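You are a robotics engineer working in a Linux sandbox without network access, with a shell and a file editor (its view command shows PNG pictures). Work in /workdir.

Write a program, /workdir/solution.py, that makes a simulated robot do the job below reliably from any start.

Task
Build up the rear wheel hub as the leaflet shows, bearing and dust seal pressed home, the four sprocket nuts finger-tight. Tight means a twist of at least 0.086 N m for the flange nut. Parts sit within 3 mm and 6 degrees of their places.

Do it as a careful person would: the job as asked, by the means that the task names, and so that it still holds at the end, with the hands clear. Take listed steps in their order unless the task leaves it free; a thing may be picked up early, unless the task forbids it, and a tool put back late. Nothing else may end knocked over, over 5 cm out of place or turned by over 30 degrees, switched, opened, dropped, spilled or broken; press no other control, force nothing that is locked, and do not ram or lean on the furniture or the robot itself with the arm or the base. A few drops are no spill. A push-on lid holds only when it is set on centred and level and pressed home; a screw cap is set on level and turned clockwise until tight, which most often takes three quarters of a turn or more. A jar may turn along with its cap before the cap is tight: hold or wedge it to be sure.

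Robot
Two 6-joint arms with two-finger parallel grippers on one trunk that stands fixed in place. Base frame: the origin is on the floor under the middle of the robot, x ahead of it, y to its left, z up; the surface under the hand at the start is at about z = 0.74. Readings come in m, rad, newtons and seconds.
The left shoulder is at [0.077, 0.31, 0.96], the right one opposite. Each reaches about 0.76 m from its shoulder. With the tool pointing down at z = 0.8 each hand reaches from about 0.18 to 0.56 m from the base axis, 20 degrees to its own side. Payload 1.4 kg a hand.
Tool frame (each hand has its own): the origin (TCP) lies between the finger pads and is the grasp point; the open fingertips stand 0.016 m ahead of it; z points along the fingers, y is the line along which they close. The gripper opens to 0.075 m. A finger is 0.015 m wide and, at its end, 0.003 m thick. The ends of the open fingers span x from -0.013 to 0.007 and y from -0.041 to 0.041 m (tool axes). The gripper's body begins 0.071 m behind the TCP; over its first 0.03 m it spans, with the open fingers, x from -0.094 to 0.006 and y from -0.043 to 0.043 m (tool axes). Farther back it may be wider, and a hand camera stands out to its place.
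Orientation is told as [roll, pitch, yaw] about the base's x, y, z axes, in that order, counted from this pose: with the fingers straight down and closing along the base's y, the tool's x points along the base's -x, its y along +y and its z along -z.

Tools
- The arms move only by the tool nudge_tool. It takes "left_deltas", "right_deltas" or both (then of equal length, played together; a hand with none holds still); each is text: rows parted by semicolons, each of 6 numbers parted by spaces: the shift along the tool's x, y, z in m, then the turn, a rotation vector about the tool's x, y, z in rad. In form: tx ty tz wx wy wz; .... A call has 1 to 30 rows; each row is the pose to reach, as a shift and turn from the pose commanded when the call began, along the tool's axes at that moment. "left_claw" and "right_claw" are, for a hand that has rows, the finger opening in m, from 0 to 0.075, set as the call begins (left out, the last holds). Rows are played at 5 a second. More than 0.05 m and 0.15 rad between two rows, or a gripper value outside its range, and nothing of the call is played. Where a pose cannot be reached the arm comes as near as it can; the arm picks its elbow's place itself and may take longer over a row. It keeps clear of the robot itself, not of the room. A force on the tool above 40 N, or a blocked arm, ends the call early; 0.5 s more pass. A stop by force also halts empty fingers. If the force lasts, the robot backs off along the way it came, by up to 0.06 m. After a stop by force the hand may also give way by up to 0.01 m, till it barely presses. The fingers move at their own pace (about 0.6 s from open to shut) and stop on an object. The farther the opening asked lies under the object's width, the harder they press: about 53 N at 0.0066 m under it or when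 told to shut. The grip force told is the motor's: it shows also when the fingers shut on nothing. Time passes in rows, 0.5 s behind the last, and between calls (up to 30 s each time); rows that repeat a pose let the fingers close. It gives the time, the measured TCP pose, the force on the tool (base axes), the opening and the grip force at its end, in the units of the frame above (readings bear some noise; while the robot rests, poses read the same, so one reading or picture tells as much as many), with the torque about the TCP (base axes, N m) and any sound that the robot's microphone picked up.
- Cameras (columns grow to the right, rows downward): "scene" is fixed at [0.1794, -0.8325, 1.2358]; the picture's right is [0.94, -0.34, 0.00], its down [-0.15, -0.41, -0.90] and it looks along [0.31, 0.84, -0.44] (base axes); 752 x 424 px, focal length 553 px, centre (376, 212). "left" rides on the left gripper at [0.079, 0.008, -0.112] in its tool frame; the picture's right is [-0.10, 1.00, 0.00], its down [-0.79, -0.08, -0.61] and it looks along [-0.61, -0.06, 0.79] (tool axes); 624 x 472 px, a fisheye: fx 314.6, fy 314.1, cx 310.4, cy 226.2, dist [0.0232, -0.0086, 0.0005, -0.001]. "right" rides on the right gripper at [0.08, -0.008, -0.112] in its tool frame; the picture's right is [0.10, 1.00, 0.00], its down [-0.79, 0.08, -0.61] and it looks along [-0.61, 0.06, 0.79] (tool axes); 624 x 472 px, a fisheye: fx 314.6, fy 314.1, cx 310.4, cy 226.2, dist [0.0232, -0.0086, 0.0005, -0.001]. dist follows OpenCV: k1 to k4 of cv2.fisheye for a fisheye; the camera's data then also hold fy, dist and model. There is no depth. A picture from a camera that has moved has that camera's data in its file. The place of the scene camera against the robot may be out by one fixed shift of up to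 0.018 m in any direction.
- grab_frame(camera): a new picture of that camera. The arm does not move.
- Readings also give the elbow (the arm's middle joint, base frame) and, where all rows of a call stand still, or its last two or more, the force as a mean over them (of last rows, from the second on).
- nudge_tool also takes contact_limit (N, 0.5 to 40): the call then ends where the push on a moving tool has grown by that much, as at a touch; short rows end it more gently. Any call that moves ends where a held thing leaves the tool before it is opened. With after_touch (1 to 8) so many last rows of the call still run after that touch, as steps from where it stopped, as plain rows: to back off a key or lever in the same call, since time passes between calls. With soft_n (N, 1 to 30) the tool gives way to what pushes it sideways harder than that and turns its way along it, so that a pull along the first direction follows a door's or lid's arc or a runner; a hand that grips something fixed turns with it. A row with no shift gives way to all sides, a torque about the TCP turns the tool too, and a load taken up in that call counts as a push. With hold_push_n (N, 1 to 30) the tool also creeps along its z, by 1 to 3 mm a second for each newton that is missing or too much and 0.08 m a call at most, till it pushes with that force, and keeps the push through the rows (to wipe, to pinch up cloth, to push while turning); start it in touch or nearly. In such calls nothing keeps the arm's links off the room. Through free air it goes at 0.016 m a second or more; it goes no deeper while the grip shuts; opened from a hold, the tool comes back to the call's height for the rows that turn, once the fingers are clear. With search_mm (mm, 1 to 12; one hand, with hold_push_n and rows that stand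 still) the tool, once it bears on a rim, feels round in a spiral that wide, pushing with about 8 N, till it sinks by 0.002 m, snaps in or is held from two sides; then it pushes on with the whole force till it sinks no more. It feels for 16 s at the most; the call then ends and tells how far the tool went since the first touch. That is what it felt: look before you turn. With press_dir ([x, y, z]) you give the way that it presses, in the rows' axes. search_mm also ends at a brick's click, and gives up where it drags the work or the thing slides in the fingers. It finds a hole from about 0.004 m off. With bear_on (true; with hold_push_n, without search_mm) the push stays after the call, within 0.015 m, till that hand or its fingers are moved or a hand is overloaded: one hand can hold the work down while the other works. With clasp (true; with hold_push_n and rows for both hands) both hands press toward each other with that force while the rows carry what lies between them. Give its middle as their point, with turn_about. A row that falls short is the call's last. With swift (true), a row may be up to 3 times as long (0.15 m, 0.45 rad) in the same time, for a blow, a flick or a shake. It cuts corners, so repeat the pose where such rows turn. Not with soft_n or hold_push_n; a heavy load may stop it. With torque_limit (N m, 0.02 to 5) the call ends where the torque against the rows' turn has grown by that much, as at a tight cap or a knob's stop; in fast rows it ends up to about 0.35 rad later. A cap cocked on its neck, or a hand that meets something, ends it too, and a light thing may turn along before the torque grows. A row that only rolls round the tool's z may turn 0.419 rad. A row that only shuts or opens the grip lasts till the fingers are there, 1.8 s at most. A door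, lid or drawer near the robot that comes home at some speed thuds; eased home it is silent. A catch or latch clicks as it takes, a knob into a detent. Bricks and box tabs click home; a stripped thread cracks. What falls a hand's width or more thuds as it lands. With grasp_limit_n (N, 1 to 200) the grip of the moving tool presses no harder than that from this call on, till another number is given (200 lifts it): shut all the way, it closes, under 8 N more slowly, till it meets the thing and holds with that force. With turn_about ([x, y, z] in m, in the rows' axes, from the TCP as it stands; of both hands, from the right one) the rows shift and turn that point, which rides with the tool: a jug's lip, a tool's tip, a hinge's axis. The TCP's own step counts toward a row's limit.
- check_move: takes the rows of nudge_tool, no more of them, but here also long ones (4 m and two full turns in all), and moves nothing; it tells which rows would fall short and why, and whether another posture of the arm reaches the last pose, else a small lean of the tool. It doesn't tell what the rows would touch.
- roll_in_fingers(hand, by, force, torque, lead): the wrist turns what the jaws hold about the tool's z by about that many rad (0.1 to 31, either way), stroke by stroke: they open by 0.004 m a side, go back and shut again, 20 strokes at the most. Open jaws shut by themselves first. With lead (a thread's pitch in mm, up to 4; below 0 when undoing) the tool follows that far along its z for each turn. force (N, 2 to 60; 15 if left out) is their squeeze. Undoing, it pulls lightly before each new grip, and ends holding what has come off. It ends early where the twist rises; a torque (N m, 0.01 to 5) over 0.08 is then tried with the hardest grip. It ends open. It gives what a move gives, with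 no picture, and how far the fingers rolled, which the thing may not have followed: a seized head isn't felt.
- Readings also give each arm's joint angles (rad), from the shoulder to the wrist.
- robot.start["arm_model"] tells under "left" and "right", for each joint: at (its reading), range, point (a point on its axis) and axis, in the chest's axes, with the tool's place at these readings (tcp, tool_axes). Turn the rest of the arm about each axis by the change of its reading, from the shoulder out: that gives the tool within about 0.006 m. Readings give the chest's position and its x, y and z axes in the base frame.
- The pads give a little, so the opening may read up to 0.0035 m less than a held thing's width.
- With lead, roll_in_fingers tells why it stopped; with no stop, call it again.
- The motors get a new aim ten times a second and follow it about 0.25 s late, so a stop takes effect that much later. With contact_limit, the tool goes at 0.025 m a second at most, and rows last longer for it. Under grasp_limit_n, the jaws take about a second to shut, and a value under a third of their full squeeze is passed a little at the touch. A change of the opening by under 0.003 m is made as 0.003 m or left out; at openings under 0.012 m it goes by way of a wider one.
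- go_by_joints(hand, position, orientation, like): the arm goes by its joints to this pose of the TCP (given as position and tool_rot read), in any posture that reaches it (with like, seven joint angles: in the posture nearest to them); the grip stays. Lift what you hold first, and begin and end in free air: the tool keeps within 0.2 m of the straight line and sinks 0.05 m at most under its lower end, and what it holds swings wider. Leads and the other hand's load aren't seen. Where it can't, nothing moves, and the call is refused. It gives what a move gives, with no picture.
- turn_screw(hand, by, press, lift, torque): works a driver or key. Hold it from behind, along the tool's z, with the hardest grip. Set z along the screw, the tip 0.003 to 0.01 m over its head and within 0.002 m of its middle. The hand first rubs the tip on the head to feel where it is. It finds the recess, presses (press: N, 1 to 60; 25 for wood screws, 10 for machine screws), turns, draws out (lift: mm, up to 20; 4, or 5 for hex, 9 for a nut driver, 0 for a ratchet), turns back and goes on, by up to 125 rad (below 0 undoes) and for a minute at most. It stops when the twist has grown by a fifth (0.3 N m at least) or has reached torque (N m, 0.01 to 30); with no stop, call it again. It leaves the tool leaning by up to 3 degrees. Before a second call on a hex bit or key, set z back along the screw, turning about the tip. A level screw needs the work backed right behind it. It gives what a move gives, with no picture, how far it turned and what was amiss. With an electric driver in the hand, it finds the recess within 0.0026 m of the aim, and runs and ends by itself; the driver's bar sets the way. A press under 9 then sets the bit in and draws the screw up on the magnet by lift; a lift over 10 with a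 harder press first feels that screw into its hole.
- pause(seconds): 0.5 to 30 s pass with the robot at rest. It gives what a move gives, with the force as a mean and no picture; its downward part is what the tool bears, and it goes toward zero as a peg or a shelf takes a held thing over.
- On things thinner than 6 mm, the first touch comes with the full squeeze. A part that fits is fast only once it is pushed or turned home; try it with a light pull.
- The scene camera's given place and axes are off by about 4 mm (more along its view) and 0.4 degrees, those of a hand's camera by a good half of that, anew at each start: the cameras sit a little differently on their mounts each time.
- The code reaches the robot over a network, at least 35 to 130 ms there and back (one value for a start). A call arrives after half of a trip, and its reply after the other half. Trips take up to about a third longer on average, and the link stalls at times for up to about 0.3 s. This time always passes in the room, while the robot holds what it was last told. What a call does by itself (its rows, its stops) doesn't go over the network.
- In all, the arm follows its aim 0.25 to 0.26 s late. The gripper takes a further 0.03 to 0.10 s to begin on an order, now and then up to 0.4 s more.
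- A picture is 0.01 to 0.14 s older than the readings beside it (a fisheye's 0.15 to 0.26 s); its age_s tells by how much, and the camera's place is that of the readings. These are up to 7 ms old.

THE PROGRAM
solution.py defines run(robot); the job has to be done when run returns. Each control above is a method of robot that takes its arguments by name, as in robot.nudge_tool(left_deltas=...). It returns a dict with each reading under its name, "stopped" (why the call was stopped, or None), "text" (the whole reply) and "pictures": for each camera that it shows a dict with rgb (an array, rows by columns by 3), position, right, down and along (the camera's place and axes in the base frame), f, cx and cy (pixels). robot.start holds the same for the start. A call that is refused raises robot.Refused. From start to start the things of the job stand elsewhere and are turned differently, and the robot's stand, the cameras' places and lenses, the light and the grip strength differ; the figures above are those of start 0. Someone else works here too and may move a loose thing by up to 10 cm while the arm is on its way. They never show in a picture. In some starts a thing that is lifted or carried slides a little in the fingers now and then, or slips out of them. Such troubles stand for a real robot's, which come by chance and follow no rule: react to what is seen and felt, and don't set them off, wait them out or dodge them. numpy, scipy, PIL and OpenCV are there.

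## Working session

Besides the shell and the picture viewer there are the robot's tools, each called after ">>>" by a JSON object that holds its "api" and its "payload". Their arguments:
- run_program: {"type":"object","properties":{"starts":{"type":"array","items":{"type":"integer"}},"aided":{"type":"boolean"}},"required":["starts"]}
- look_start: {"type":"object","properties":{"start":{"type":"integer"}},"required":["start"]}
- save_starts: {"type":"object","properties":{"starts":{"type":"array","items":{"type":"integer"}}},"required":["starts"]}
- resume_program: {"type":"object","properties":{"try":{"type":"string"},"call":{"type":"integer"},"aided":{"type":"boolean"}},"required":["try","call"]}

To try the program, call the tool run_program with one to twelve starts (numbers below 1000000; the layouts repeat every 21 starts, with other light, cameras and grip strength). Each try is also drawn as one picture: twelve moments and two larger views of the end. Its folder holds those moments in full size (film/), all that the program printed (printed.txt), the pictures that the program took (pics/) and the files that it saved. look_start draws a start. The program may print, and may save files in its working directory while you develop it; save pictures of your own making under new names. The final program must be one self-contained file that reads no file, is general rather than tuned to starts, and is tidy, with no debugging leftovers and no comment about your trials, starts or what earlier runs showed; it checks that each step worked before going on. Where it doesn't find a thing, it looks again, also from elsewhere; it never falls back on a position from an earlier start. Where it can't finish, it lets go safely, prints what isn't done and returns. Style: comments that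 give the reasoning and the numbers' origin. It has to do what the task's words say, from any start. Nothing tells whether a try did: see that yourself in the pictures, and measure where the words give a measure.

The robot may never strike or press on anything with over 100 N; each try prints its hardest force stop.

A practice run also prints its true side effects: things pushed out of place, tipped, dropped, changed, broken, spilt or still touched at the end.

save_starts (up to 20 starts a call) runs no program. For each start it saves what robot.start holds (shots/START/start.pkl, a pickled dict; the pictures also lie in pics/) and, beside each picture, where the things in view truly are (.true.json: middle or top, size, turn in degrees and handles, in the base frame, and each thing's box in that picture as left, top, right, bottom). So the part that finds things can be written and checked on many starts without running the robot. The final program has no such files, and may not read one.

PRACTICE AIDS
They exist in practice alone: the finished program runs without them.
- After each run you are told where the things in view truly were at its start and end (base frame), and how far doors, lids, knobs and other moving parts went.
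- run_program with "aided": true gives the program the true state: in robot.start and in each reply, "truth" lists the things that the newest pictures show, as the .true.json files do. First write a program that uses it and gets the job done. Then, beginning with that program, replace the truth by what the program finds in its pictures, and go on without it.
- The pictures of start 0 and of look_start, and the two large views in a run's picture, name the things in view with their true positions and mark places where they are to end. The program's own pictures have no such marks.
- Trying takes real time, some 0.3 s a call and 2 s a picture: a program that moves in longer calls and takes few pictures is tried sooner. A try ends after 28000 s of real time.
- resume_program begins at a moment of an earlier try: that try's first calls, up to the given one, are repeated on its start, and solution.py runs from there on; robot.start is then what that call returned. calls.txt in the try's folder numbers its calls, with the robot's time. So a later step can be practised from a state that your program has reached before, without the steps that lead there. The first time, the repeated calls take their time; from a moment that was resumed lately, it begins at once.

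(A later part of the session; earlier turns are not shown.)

View /workdir/v/m.png

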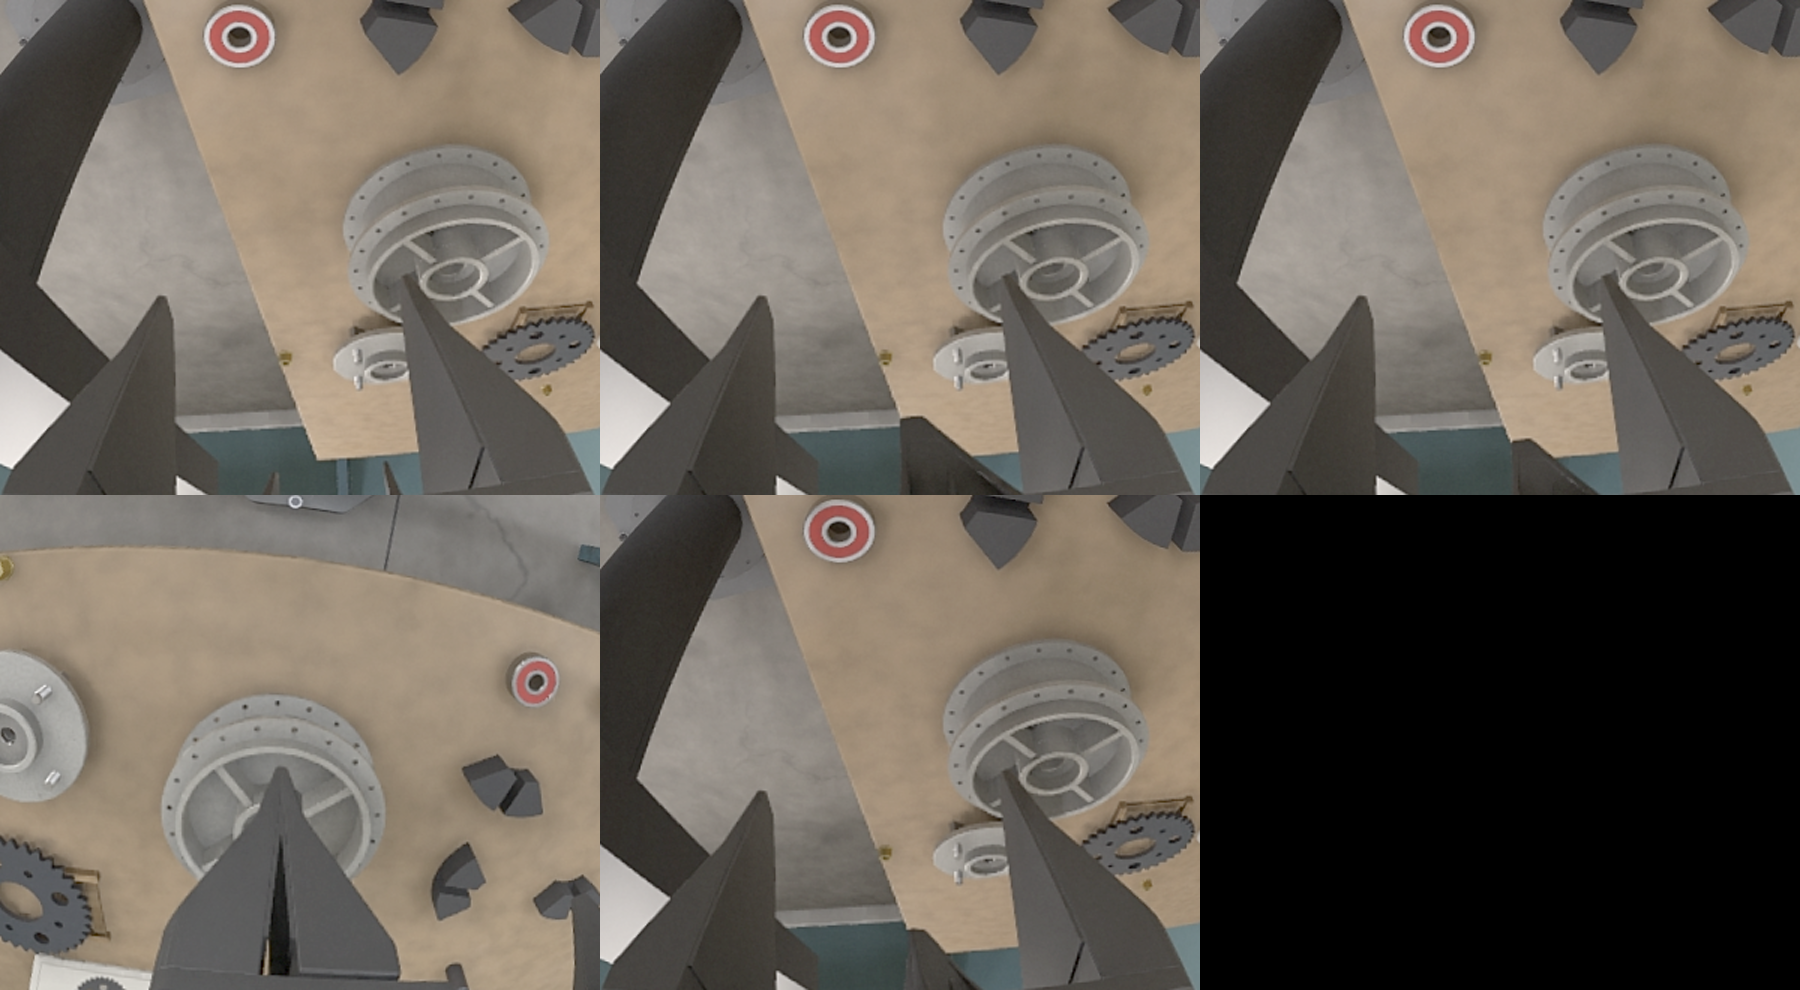

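```bash
cd /workdir && ls -la . dev runs v | head -150
```

```text
.:
total 56
drwxr-xr-x  8 agent agent 4096 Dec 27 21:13 .
drwxr-xr-x 22 root  root  4096 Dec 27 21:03 ..
-rw-r--r--  1 agent agent 1513 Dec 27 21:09 an1.py
-rw-r--r--  1 agent agent  576 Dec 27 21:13 crop.py
drwxr-xr-x  2 agent agent 4096 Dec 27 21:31 dev
-rw-r--r--  1 agent agent  611 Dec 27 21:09 mont.py
drwxr-xr-x  2 agent agent 4096 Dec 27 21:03 pics
drwxr-xr-x 13 agent agent 4096 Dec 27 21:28 runs
drwxr-xr-x 22 agent agent 4096 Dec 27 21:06 shots
-rw-r--r--  1 agent agent 5838 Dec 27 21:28 solution.py
drwxr-xr-x  3 agent agent 4096 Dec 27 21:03 start0
drwxr-xr-x  2 agent agent 4096 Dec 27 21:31 v

dev:
total 64
drwxr-xr-x 2 agent agent 4096 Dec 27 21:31 .
drwxr-xr-x 8 agent agent 4096 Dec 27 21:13 ..
-rw-r--r-- 1 agent agent 4812 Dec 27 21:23 base.py
-rw-r--r-- 1 agent agent 8229 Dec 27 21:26 cal.py
-rw-r--r-- 1 agent agent 1306 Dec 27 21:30 cal_arm.py
-rw-r--r-- 1 agent agent 1023 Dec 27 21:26 cal_arm2.py
-rw-r--r-- 1 agent agent 1976 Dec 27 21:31 cal_arm3.py
-rw-r--r-- 1 agent agent 1461 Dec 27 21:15 cal_car.py
-rw-r--r-- 1 agent agent 2214 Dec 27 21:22 cal_dam.py
-rw-r--r-- 1 agent agent 1316 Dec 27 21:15 cal_hub.py
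-rw-r--r-- 1 agent agent 1985 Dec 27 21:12 e2.py
-rw-r--r-- 1 agent agent 2609 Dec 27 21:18 e3.py
-rw-r--r-- 1 agent agent 1026 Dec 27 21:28 e4.py

runs:
total 52
drwxr-xr-x 13 agent agent 4096 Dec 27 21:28 .
drwxr-xr-x  8 agent agent 4096 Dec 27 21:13 ..
drwxr-xr-x  3 agent agent 4096 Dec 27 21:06 002_start1
drwxr-xr-x  4 agent agent 4096 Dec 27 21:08 003_start0
drwxr-xr-x  4 agent agent 4096 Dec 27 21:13 004_start0
drwxr-xr-x  4 agent agent 4096 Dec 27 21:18 005_start0
drwxr-xr-x  4 agent agent 4096 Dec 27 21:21 006_start0
drwxr-xr-x  4 agent agent 4096 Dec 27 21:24 007_start1
drwxr-xr-x  4 agent agent 4096 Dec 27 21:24 007_start14
drwxr-xr-x  4 agent agent 4096 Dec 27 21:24 007_start7
drwxr-xr-x  4 agent agent 4096 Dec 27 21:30 008_start1
drwxr-xr-x  4 agent agent 4096 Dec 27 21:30 008_start7
drwxr-xr-x  4 agent agent 4096 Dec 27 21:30 008_start9

v:
total 16020
drwxr-xr-x 2 agent agent    4096 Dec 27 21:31 .
drwxr-xr-x 8 agent agent    4096 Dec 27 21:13 ..
-rw-r--r-- 1 agent agent  947113 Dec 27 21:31 arm.pkl
-rw-r--r-- 1 agent agent  475799 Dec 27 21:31 arm2.pkl
-rw-r--r-- 1 agent agent 1179347 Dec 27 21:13 l.png
-rw-r--r-- 1 agent agent 1339318 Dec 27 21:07 leaf0.png
-rw-r--r-- 1 agent agent 1621728 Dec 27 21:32 m.png
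-rw-r--r-- 1 agent agent 1341973 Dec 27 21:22 m2.png
-rw-r--r-- 1 agent agent 2886022 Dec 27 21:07 sc0.png
-rw-r--r-- 1 agent agent 2808724 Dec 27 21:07 sc12.png
-rw-r--r-- 1 agent agent  941573 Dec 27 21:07 sc18.png
-rw-r--r-- 1 agent agent 2841283 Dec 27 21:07 sc6.png
```

```bash
cd /workdir && cat dev/base.py && cat dev/e4.py && cat dev/cal.py
```

```text
import numpy as np, time, pickle, json, cv2
from scipy.spatial.transform import Rotation as Rot
np.set_printoptions(precision=4,suppress=True,linewidth=200)
R0=np.diag([-1.,1,-1])
def rot(rpy): return Rot.from_euler('xyz',rpy).as_matrix()@R0
def rpy(R): return Rot.from_matrix(R@R0).as_euler('xyz')
def rv(w): return Rot.from_rotvec(w).as_matrix()
def lg(R): return Rot.from_matrix(R).as_rotvec()
def Rz(a): return rv([0,0,a])
def ori(yaw,tilt,roll=0): return Rz(yaw)@rv([0,-tilt,0])@R0@Rz(roll)
BASE={'left':np.array([.06,.3,.96]),'right':np.array([.06,-.3,.96])}
def ik(h,p,R):
    W=np.asarray(p)-.1663*R[:,2]-.044*R[:,0]-BASE[h]
    a=np.arctan2(W[1],W[0]); Ra=Rz(-a); W=Ra@W; z=Ra@R[:,2]; x=Ra@R[:,0]
    q5=np.arccos(np.clip(z[1],-1,1)); ph=np.arctan2(z[0],z[2])%(2*np.pi)
    u,v=W[0]-.02-.074*np.sin(ph),W[2]-.074*np.cos(ph)
    D=np.hypot(u,v); l1,l2=.264,np.hypot(.06,.245); b=np.arctan2(.06,.245)
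    c=(D*D-l1*l1-l2*l2)/(2*l1*l2)
    if abs(c)>1: return None
    e=np.arccos(c); q2=np.arctan2(u,v)-np.arctan2(l2*np.sin(e),l1+l2*np.cos(e)); q3=e+b; q4=ph-q2-q3
    x0=np.array([np.cos(ph),0,-np.sin(ph)]); q6=np.arctan2(np.cross(x0,x)@z,x0@x)
    return np.array([a,q2,q3,q4,q5,q6]) if h=='right' else np.array([-a,q2,q3,q4,np.pi-q5,-q6])
def ok(h,p,R):
    q=ik(h,p,R); return q is not None and abs(q[3])<1.5 and abs(q[5])<2.0 and q[2]>.4
class Dev:
    def __init__(s,robot):
        s.robot=robot; s.r=robot.start; s.cmd={h:s.pose(h) for h in BASE}; s.log=[]; s.truth=robot.start.get('truth'); s.n=0
    def pose(s,h): return np.array(s.r[h+'_position']),rot(s.r[h+'_tool_rot'])
    def q(s,h): return np.array(s.r[h+'_joint angles'])[[0,1,3,4,5,6]]
    def note(s,h,tag=''):
        p,R=s.pose(h); pc,Rc=s.cmd[h]
        print(tag,'t',s.r['time'],'p',p,'p-cmd mm',((p-pc)*1e3).round(1),'rot',np.degrees(lg(R@Rc.T)).round(1),'F',s.r[h+'_force'],'T',s.r[h+'_wrist_torque'],'w',s.r[h+'_grip_width'],s.r[h+'_grip_force'],s.r['stopped'] or '',[l for l in s.r['text'].split('\n') if not l.startswith(('time','left_','right_','chest')) and 'joints allow' not in l] or '')
    def rows(s,h,poses,claw=None,**k):
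        pc,Rc=s.cmd[h]
        txt=';'.join(' '.join('%.5f'%v for v in np.r_[Rc.T@(p-pc),lg(Rc.T@R)]) for p,R in poses)
        if claw is not None: k[h+'_claw']=claw
        s.r=s.robot.nudge_tool(**{h+'_deltas':txt},**k); s.cmd[h]=poses[-1]
        return s.r
    def path(s,h,p,R,step=.03,astep=.12):
        p0,Ra=s.cmd[h]; p=np.array(p,float); w=lg(Ra.T@R)
        n=int(max(1,np.ceil(max(np.linalg.norm(p-p0)/step,np.linalg.norm(w)/astep))))
        return [(p0+(p-p0)*(i+1)/n,Ra@rv(w*(i+1)/n)) for i in range(n)]
    def move(s,h,p,R=None,step=.03,hold=0,tag='move',**k):
        R=s.cmd[h][1] if R is None else R
        P=s.path(h,p,R,step); P+=P[-1:]*hold
        for i in range(0,len(P),30): s.rows(h,P[i:i+30],**k)
        if tag: s.note(h,tag)
    def joints(s,h,p,R):
        s.r=s.robot.go_by_joints(hand=h,position=[float(v) for v in p],orientation=[float(v) for v in rpy(R)]); s.cmd[h]=(np.array(p,float),R); s.note(h,'joints')
    def snap(s,c,tag=''):
        g=s.robot.grab_frame(camera=c); pic=g['pictures'][c]; s.truth=g.get('truth')
        s.log.append(dict(cam=c,pic=pic,truth=s.truth,r={k:v for k,v in s.r.items() if k not in('pictures','arm_model')},tag=tag,cmd=dict(s.cmd))); return pic
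    def save(s): pickle.dump(s.log,open('log.pkl','wb'))
    def thing(s,name,k=0): return [t for t in s.truth if name in t['name']][k]
def fk(h,q):
    a,q2,q3,q4,q5,q6=q if h=='right' else (-q[0],q[1],q[2],q[3],np.pi-q[4],-q[5])
    Ry=lambda t:rv([0,t,0]); A=Rz(a); p=BASE[h]+A@[.02,0,0]; A=A@Ry(q2); p=p+A@[0,0,.264]; A=A@Ry(q3); p=p+A@[-.06,0,.245]; A=A@Ry(q4); p=p+A@[0,0,.074]
    R=A@rv([q5-np.pi/2,0,0])@Rz(q6)
    return p+.1663*R[:,2]+.044*R[:,0],R
def view(d,h,c,dist,yaw,tilt,roll=0,tag='',zmin=.785):
    R=ori(yaw,tilt,roll); cam=np.array([.08,-.008 if h=='right' else .008,-.112]); ray=np.array([-.35,0,.94])
    p=c-R@(cam+ray*dist)
    if not ok(h,p,R) or p[2]<zmin: print('skip',tag,p,ik(h,p,R)); return
    d.move(h,p,R,hold=2,tag=''); d.snap(h,tag)
def go(d,h,p,R,claw=None):
    q0,q1=ik(h,*d.cmd[h]),ik(h,p,R); n=1
    while True:
        P=[fk(h,q0+(q1-q0)*i/n) for i in range(n+1)]
        if all(np.linalg.norm(a[0]-b[0])<.04 and np.linalg.norm(lg(a[1].T@b[1]))<.14 for a,b in zip(P,P[1:])): break
        n+=1
    P=P[1:]+P[-1:]
    for i in range(0,len(P),30): d.rows(h,P[i:i+30],claw=claw)
    if np.linalg.norm(d.pose(h)[0]-p)>.012: d.note(h,'OFF'); d.joints(h,p,R)
def view(d,h,c,dist,yaw,tilt,roll=0,tag='',zmin=.785):
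    R=ori(yaw,tilt,roll); cam=np.array([.08,-.008 if h=='right' else .008,-.112]); ray=np.array([-.35,0,.94])
    p=c-R@(cam+ray*dist)
    if not ok(h,p,R) or p[2]<zmin: return False
    go(d,h,p,R); d.snap(h,tag); return True
def run(robot):
    d=Dev(robot); rng=np.random.default_rng(1)
    hub=np.array(d.thing('hub')['centre'])+[0,0,.02]
    park={'left':[.25,.42,.98],'right':[.25,-.42,.98]}
    for h in BASE: d.joints(h,park[h],ori(0,0))
    for h in BASE:
        az=np.arctan2(*(hub-BASE[h])[1::-1]); n=0
        for k in range(3000):
            c=hub+np.r_[rng.uniform(-.07,.07,2),0]
            if view(d,h,c,rng.uniform(.19,.3),az+rng.uniform(-1.3,1.3),rng.uniform(-.15,.55),rng.uniform(-1.2,1.2)*(k%2),'hub0',.87):
                n+=1; d.r=robot.pause(seconds=1); d.snap(h,'hub')
            if n>=16: break
        go(d,h,park[h],ori(0,0))
    h='left'; d.save()
    go(d,'right',[.36,-.06,.92],ori(np.pi/2,0)); go(d,h,[.36,.14,.92],ori(-np.pi/2,0.4)); d.snap(h,'fing')
    go(d,'right',[.36,-.0,.92],ori(0,0)); d.snap(h,'fing')
    go(d,'right',[.36,-.0,.92],ori(0,0),claw=0); d.move('right',*d.cmd['right'],hold=3); d.snap(h,'fing'); d.snap('right','shut')
    go(d,'right',[.36,0,.92],ori(-np.pi/4,0)); d.snap(h,'fing')
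    d.save()
"""offline calibration: curves with free dimensions, per-picture poses"""
import sys; sys.path.insert(0,'/workdir/dev')
from base import *
from scipy.ndimage import map_coordinates
from scipy.optimize import least_squares
def camR(p):
    M=np.c_[p['right'],p['down'],p['along']]; u,_,v=np.linalg.svd(M); return u@v
def proj(p,X):
    if 'dist' not in p: return X[...,:2]/X[...,2:]*p['f']+[p['cx'],p['cy']]
    r=np.hypot(X[...,0],X[...,1])+1e-12; t=np.arctan2(r,X[...,2]); k=p['dist']; t2=t*t
    s=t*(1+t2*(k[0]+t2*(k[1]+t2*(k[2]+t2*k[3]))))/r
    return np.stack([X[...,0]*s*p['f']+p['cx'],X[...,1]*s*p['fy']+p['cy']],-1)
def circ(r,z,n=90,c=(0,0)):
    a=np.arange(n)*2*np.pi/n
    return np.c_[c[0]+r*np.cos(a),c[1]+r*np.sin(a),np.full(n,z)],np.c_[-np.sin(a),np.cos(a),0*a]
def line(a,b,n=10):
    a,b=np.array(a,float),np.array(b,float); s=(np.arange(n)+.5)[:,None]/n
    return a+(b-a)*s,np.tile((b-a)/np.linalg.norm(b-a),(n,1))
def x4(c,k=4):
    return np.vstack([c[0]@Rz(i*2*np.pi/k).T for i in range(k)]),np.vstack([c[1]@Rz(i*2*np.pi/k).T for i in range(k)])
STEPS=np.r_[np.arange(.0012,.02,.001),np.arange(.02,.13,.002)]
def visible(P,eye,solid):
    d=eye-P; d/=np.linalg.norm(d,axis=1)[:,None]
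    return ~solid(P[:,None]+d[:,None]*STEPS[:,None]).any(1)
def search(img,uv,n,w):
    s=np.arange(-w-1,w+1.01,.5); t=np.c_[-n[:,1],n[:,0]]
    v=0
    for o in(-1,0,1):
        q=(uv[:,None]+n[:,None]*s[:,None]+o*t[:,None]).astype(np.float32)
        v=v+cv2.remap(img,q[...,0],q[...,1],cv2.INTER_CUBIC)/3
    g=np.linalg.norm(v[:,2:]-v[:,:-2],axis=2); s=s[1:-1]
    pk=(g[:,1:-1]>=g[:,:-2])&(g[:,1:-1]>g[:,2:])
    sc=np.where(pk,g[:,1:-1]*np.exp(-.5*(s[1:-1]/w*1.3)**2),0); i=sc.argmax(1)+1; k=np.arange(len(i))
    a,b,c=g[k,i-1],g[k,i],g[k,i+1]
    return s[i]+.25*(a-c)/np.minimum(a-2*b+c,-1e-6),np.where(sc.max(1)>0,b,0)
def gripmask(pic):
    m=np.zeros(pic['rgb'].shape[:2],np.uint8)
    P=np.array([[234,178],[238,300],[380,330],[380,190],[396,192],[505,325],[450,472],[160,472],[105,325],[200,205]])
    cv2.fillPoly(m,[P],1); return m
def calib(views,curves,solid,par,free,widths=(10,8,5,4,3,2,2,2,1.5,1.5),fixpose=False,out=None):
    for v in views: v['img']=cv2.GaussianBlur(v['pic']['rgb'].astype(np.float32),(0,0),.6)
    for it,w in enumerate(widths):
        C=curves(par); P=np.vstack([c[0] for c in C.values()]); T=np.vstack([c[1] for c in C.values()]); lab=np.concatenate([[k]*len(c[0]) for k,c in C.items()])
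        fr=free if it>=3 else []
        dP=[(np.vstack([c[0] for c in curves({**par,k:par[k]+1e-5}).values()])-P)/1e-5 for k in fr]
        nv=len(views); H=np.zeros((6*nv+len(fr),)*2); g=np.zeros(len(H)); allr=[]
        for i,v in enumerate(views):
            R,t,p=v['R'],v['t'],v['pic']; vis=visible(P,-R.T@t,lambda X:solid(X,par))
            X=P@R.T+t; uv=proj(p,X); tt=proj(p,X+1e-4*T@R.T)-uv; tt/=np.linalg.norm(tt,axis=1)[:,None]; n=np.c_[-tt[:,1],tt[:,0]]
            hh,ww=p['rgb'].shape[:2]; vis&=(uv[:,0]>4)&(uv[:,1]>4)&(uv[:,0]<ww-5)&(uv[:,1]<hh-5)
            m=v.get('mask',gripmask(p)); vis[vis]&=m[uv[vis,1].astype(int),uv[vis,0].astype(int)]==0
            e,s=search(v['img'],uv,n,w); wt=vis*np.clip(s/8,0,1)/(1+(e/(.3*w))**2)
            N=np.stack([((proj(p,X+1e-5*a)-uv)*n).sum(1)/1e-5 for a in np.eye(3)],1)
            J=np.c_[N,np.cross(X-t,N)]
            if fr: J=np.c_[J,np.stack([(N*(d@R.T)).sum(1) for d in dP],1)]
            ix=np.r_[6*i:6*i+6,6*nv:6*nv+len(fr)]
            H[np.ix_(ix,ix)]+=(J*wt[:,None]).T@J; g[ix]+=J.T@(wt*e)
            v.update(uv=uv[vis],e=e[vis],s=s[vis],n=n[vis],lab=lab[vis])
        H+=np.diag(np.r_[np.tile([1e4]*3+[3e3 if it<3 else 10]*3,nv),[1e6]*len(fr)])
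        x=np.linalg.solve(H,g)
        for i,v in enumerate(views): v['t']=v['t']+x[6*i:6*i+3]; v['R']=rv(x[6*i+3:6*i+6])@v['R']
        for k,d in zip(fr,x[6*nv:]): par[k]+=d
    lab=np.concatenate([v['lab'] for v in views]); e=np.concatenate([v['e'] for v in views]); s=np.concatenate([v['s'] for v in views])
    print({k:round(float(v)*1e3,2) for k,v in par.items()})
    for k in C:
        m=lab==k
        if m.any(): print(k,m.sum(),'bias %.2f mad %.2f str %.1f'%(np.median(e[m]),np.median(abs(e[m])),np.median(s[m])),end=' | ')
    print()
    if out:
        ims=[]
        for v in views[:6]:
            c=v['uv'].mean(0); hw=int(max(40,np.ptp(v['uv'],axis=0).max()/2+8)); sc=300/hw
            M=np.array([[sc,0,300-c[0]*sc],[0,sc,300-c[1]*sc]]); im=cv2.warpAffine(v['pic']['rgb'][...,::-1].copy(),M,(600,600),flags=cv2.INTER_CUBIC)
            for u,e in zip(v['uv'],v['e']): cv2.circle(im,tuple(((u@M[:,:2].T+M[:,2])*16).astype(int)),20,(0,255,0) if abs(e)<.6 else (0,0,255),-1,cv2.LINE_AA,4)
            ims.append(im)
        while len(ims)%3: ims.append(ims[0]*0)
        cv2.imwrite(out,np.vstack([np.hstack(ims[i:i+3]) for i in range(0,len(ims),3)]))
    return par
def mkviews(log,tag,name,k=0,dz=None):
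    V=[]
    for e in log:
        if e['tag']!=tag: continue
        th=[t for t in e['truth'] if name in t['name']][k]; p=e['pic']; Rc=camR(p)
        o=np.r_[th['centre'][:2],th['foot_top_z'][0]]; Ro=Rz(np.radians(th['yaw']))
        V.append(dict(pic=p,R=Rc.T@Ro,t=Rc.T@(o-p['position']),o=o,Ro=Ro,e_=e))
    return V
def report(V):
    for v in V:
        p=v['pic']; e=v['e_']; h=e['cam']; Rc=camR(p); Rt=v['Ro']@v['R'].T; ct=v['o']-Rt@v['t']
        pr,Rr=np.array(e['r'][h+'_position']),rot(e['r'][h+'_tool_rot'])
        D=Rt@Rc.T; tcp=ct+D@(pr-p['position'])
        print('q',np.array(e['r'][h+'_joint angles'])[[0,1,3,4,5,6]].round(2),'rot w',np.degrees(lg(D)).round(2),'tool',np.degrees(Rr.T@lg(D)).round(2),'dTCP',((tcp-pr)*1e3).round(1),'dcam',((ct-p['position'])*1e3).round(1))
def fixcam(V,w=(0.004,-0.008,-.06)):
    for v in V:
        p=v['pic']; e=v['e_']; h=e['cam']; Rr=rot(e['r'][h+'_tool_rot']); pr=np.array(e['r'][h+'_position'])
        D=Rr@rv(w)@Rr.T; ax=pr-.044*Rr[:,0]; c=ax+D@(p['position']-ax); Rc=D@camR(p)
        v['R']=Rc.T@v['Ro']; v['t']=Rc.T@(v['o']-c)
def arc(r,z,a0,a1,n):
    a=a0+(a1-a0)*(np.arange(n)+.5)/n
    return np.c_[r*np.cos(a),r*np.sin(a),np.full(n,z)],np.c_[-np.sin(a),np.cos(a),0*a]
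def mir(c): return np.vstack([c[0],c[0]*[1,-1,1]]),np.vstack([c[1],c[1]*[1,-1,1]])
import glob
def alltruth(i):
    out=[]
    for f in glob.glob(f'/workdir/shots/{i}/pics/*.true.json'):
        for t in json.load(open(f))['things']:
            if not any(t['name']==o['name'] and t['centre']==o['centre'] for o in out): out.append(t)
    return out
def loadpic(f):
    p={k:(np.array(v) if isinstance(v,list) else v) for k,v in json.load(open(f[:-4]+'.json')).items()}; p['rgb']=cv2.imread(f)[...,::-1].copy(); return p
def logfrompics(run,i):
    s=pickle.load(open(f'/workdir/shots/{i}/start.pkl','rb')); log=[]; T=alltruth(i)
    for f in sorted(glob.glob(f'/workdir/runs/{run}_start{i}/pics/*.png')):
        h=f[:-4].split('_')[-1]
        if h=='scene' or '/000_' in f: continue
        p=loadpic(f); p0=s['pictures'][h]; Rt=rot(s[h+'_tool_rot']); Rm=Rt.T@camR(p0); tm=Rt.T@(p0['position']-s[h+'_position'])
        R=camR(p)@Rm.T; t=p['position']-R@tm; q=ik(h,t,R)
        log.append(dict(cam=h,pic=p,truth=T,tag='',f=f,r={h+'_position':t,h+'_tool_rot':rpy(R),h+'_joint angles':np.insert(q,2,0)}))
    return log
def coarse(v,P,T,solid,rad=60):
    p=v['pic']; g=cv2.GaussianBlur(p['rgb'].astype(np.float32),(0,0),1.6); gx=cv2.Sobel(g,-1,1,0)/8; gy=cv2.Sobel(g,-1,0,1)/8
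    k=(gx**2+gy**2).argmax(2)[...,None]; gx=np.take_along_axis(gx,k,2)[...,0]; gy=np.take_along_axis(gy,k,2)[...,0]
    m=np.hypot(gx,gy)+1e-6; s=np.minimum(m/3,1)*(1-gripmask(p)); c2=np.pad(s*(gx*gx-gy*gy)/m**2,rad+200); s2=np.pad(s*2*gx*gy/m**2,rad+200)
    R,t=v['R'],v['t']; vis=visible(P,-R.T@t,solid); X=P[vis]@R.T+t; uv=proj(p,X); tt=proj(p,X+1e-4*T[vis]@R.T)-uv; a=2*np.arctan2(tt[:,0],-tt[:,1])
    S=np.zeros((2*rad+1,)*2,np.float32)
    for (x,y),b in zip(np.round(uv).astype(int)+200,a):
        if 0<=x<1024 and 0<=y<872: S+=np.cos(b)*c2[y:y+2*rad+1,x:x+2*rad+1]+np.sin(b)*s2[y:y+2*rad+1,x:x+2*rad+1]
    y,x=np.unravel_index(S.argmax(),S.shape); c=X.mean(0); J=np.stack([(proj(p,c+1e-5*np.cross(e,c))-proj(p,c))/1e-5 for e in np.eye(3)],1)
    w=rv(np.linalg.pinv(J)@[x-rad,y-rad]); v['R']=w@R; v['t']=w@t
```

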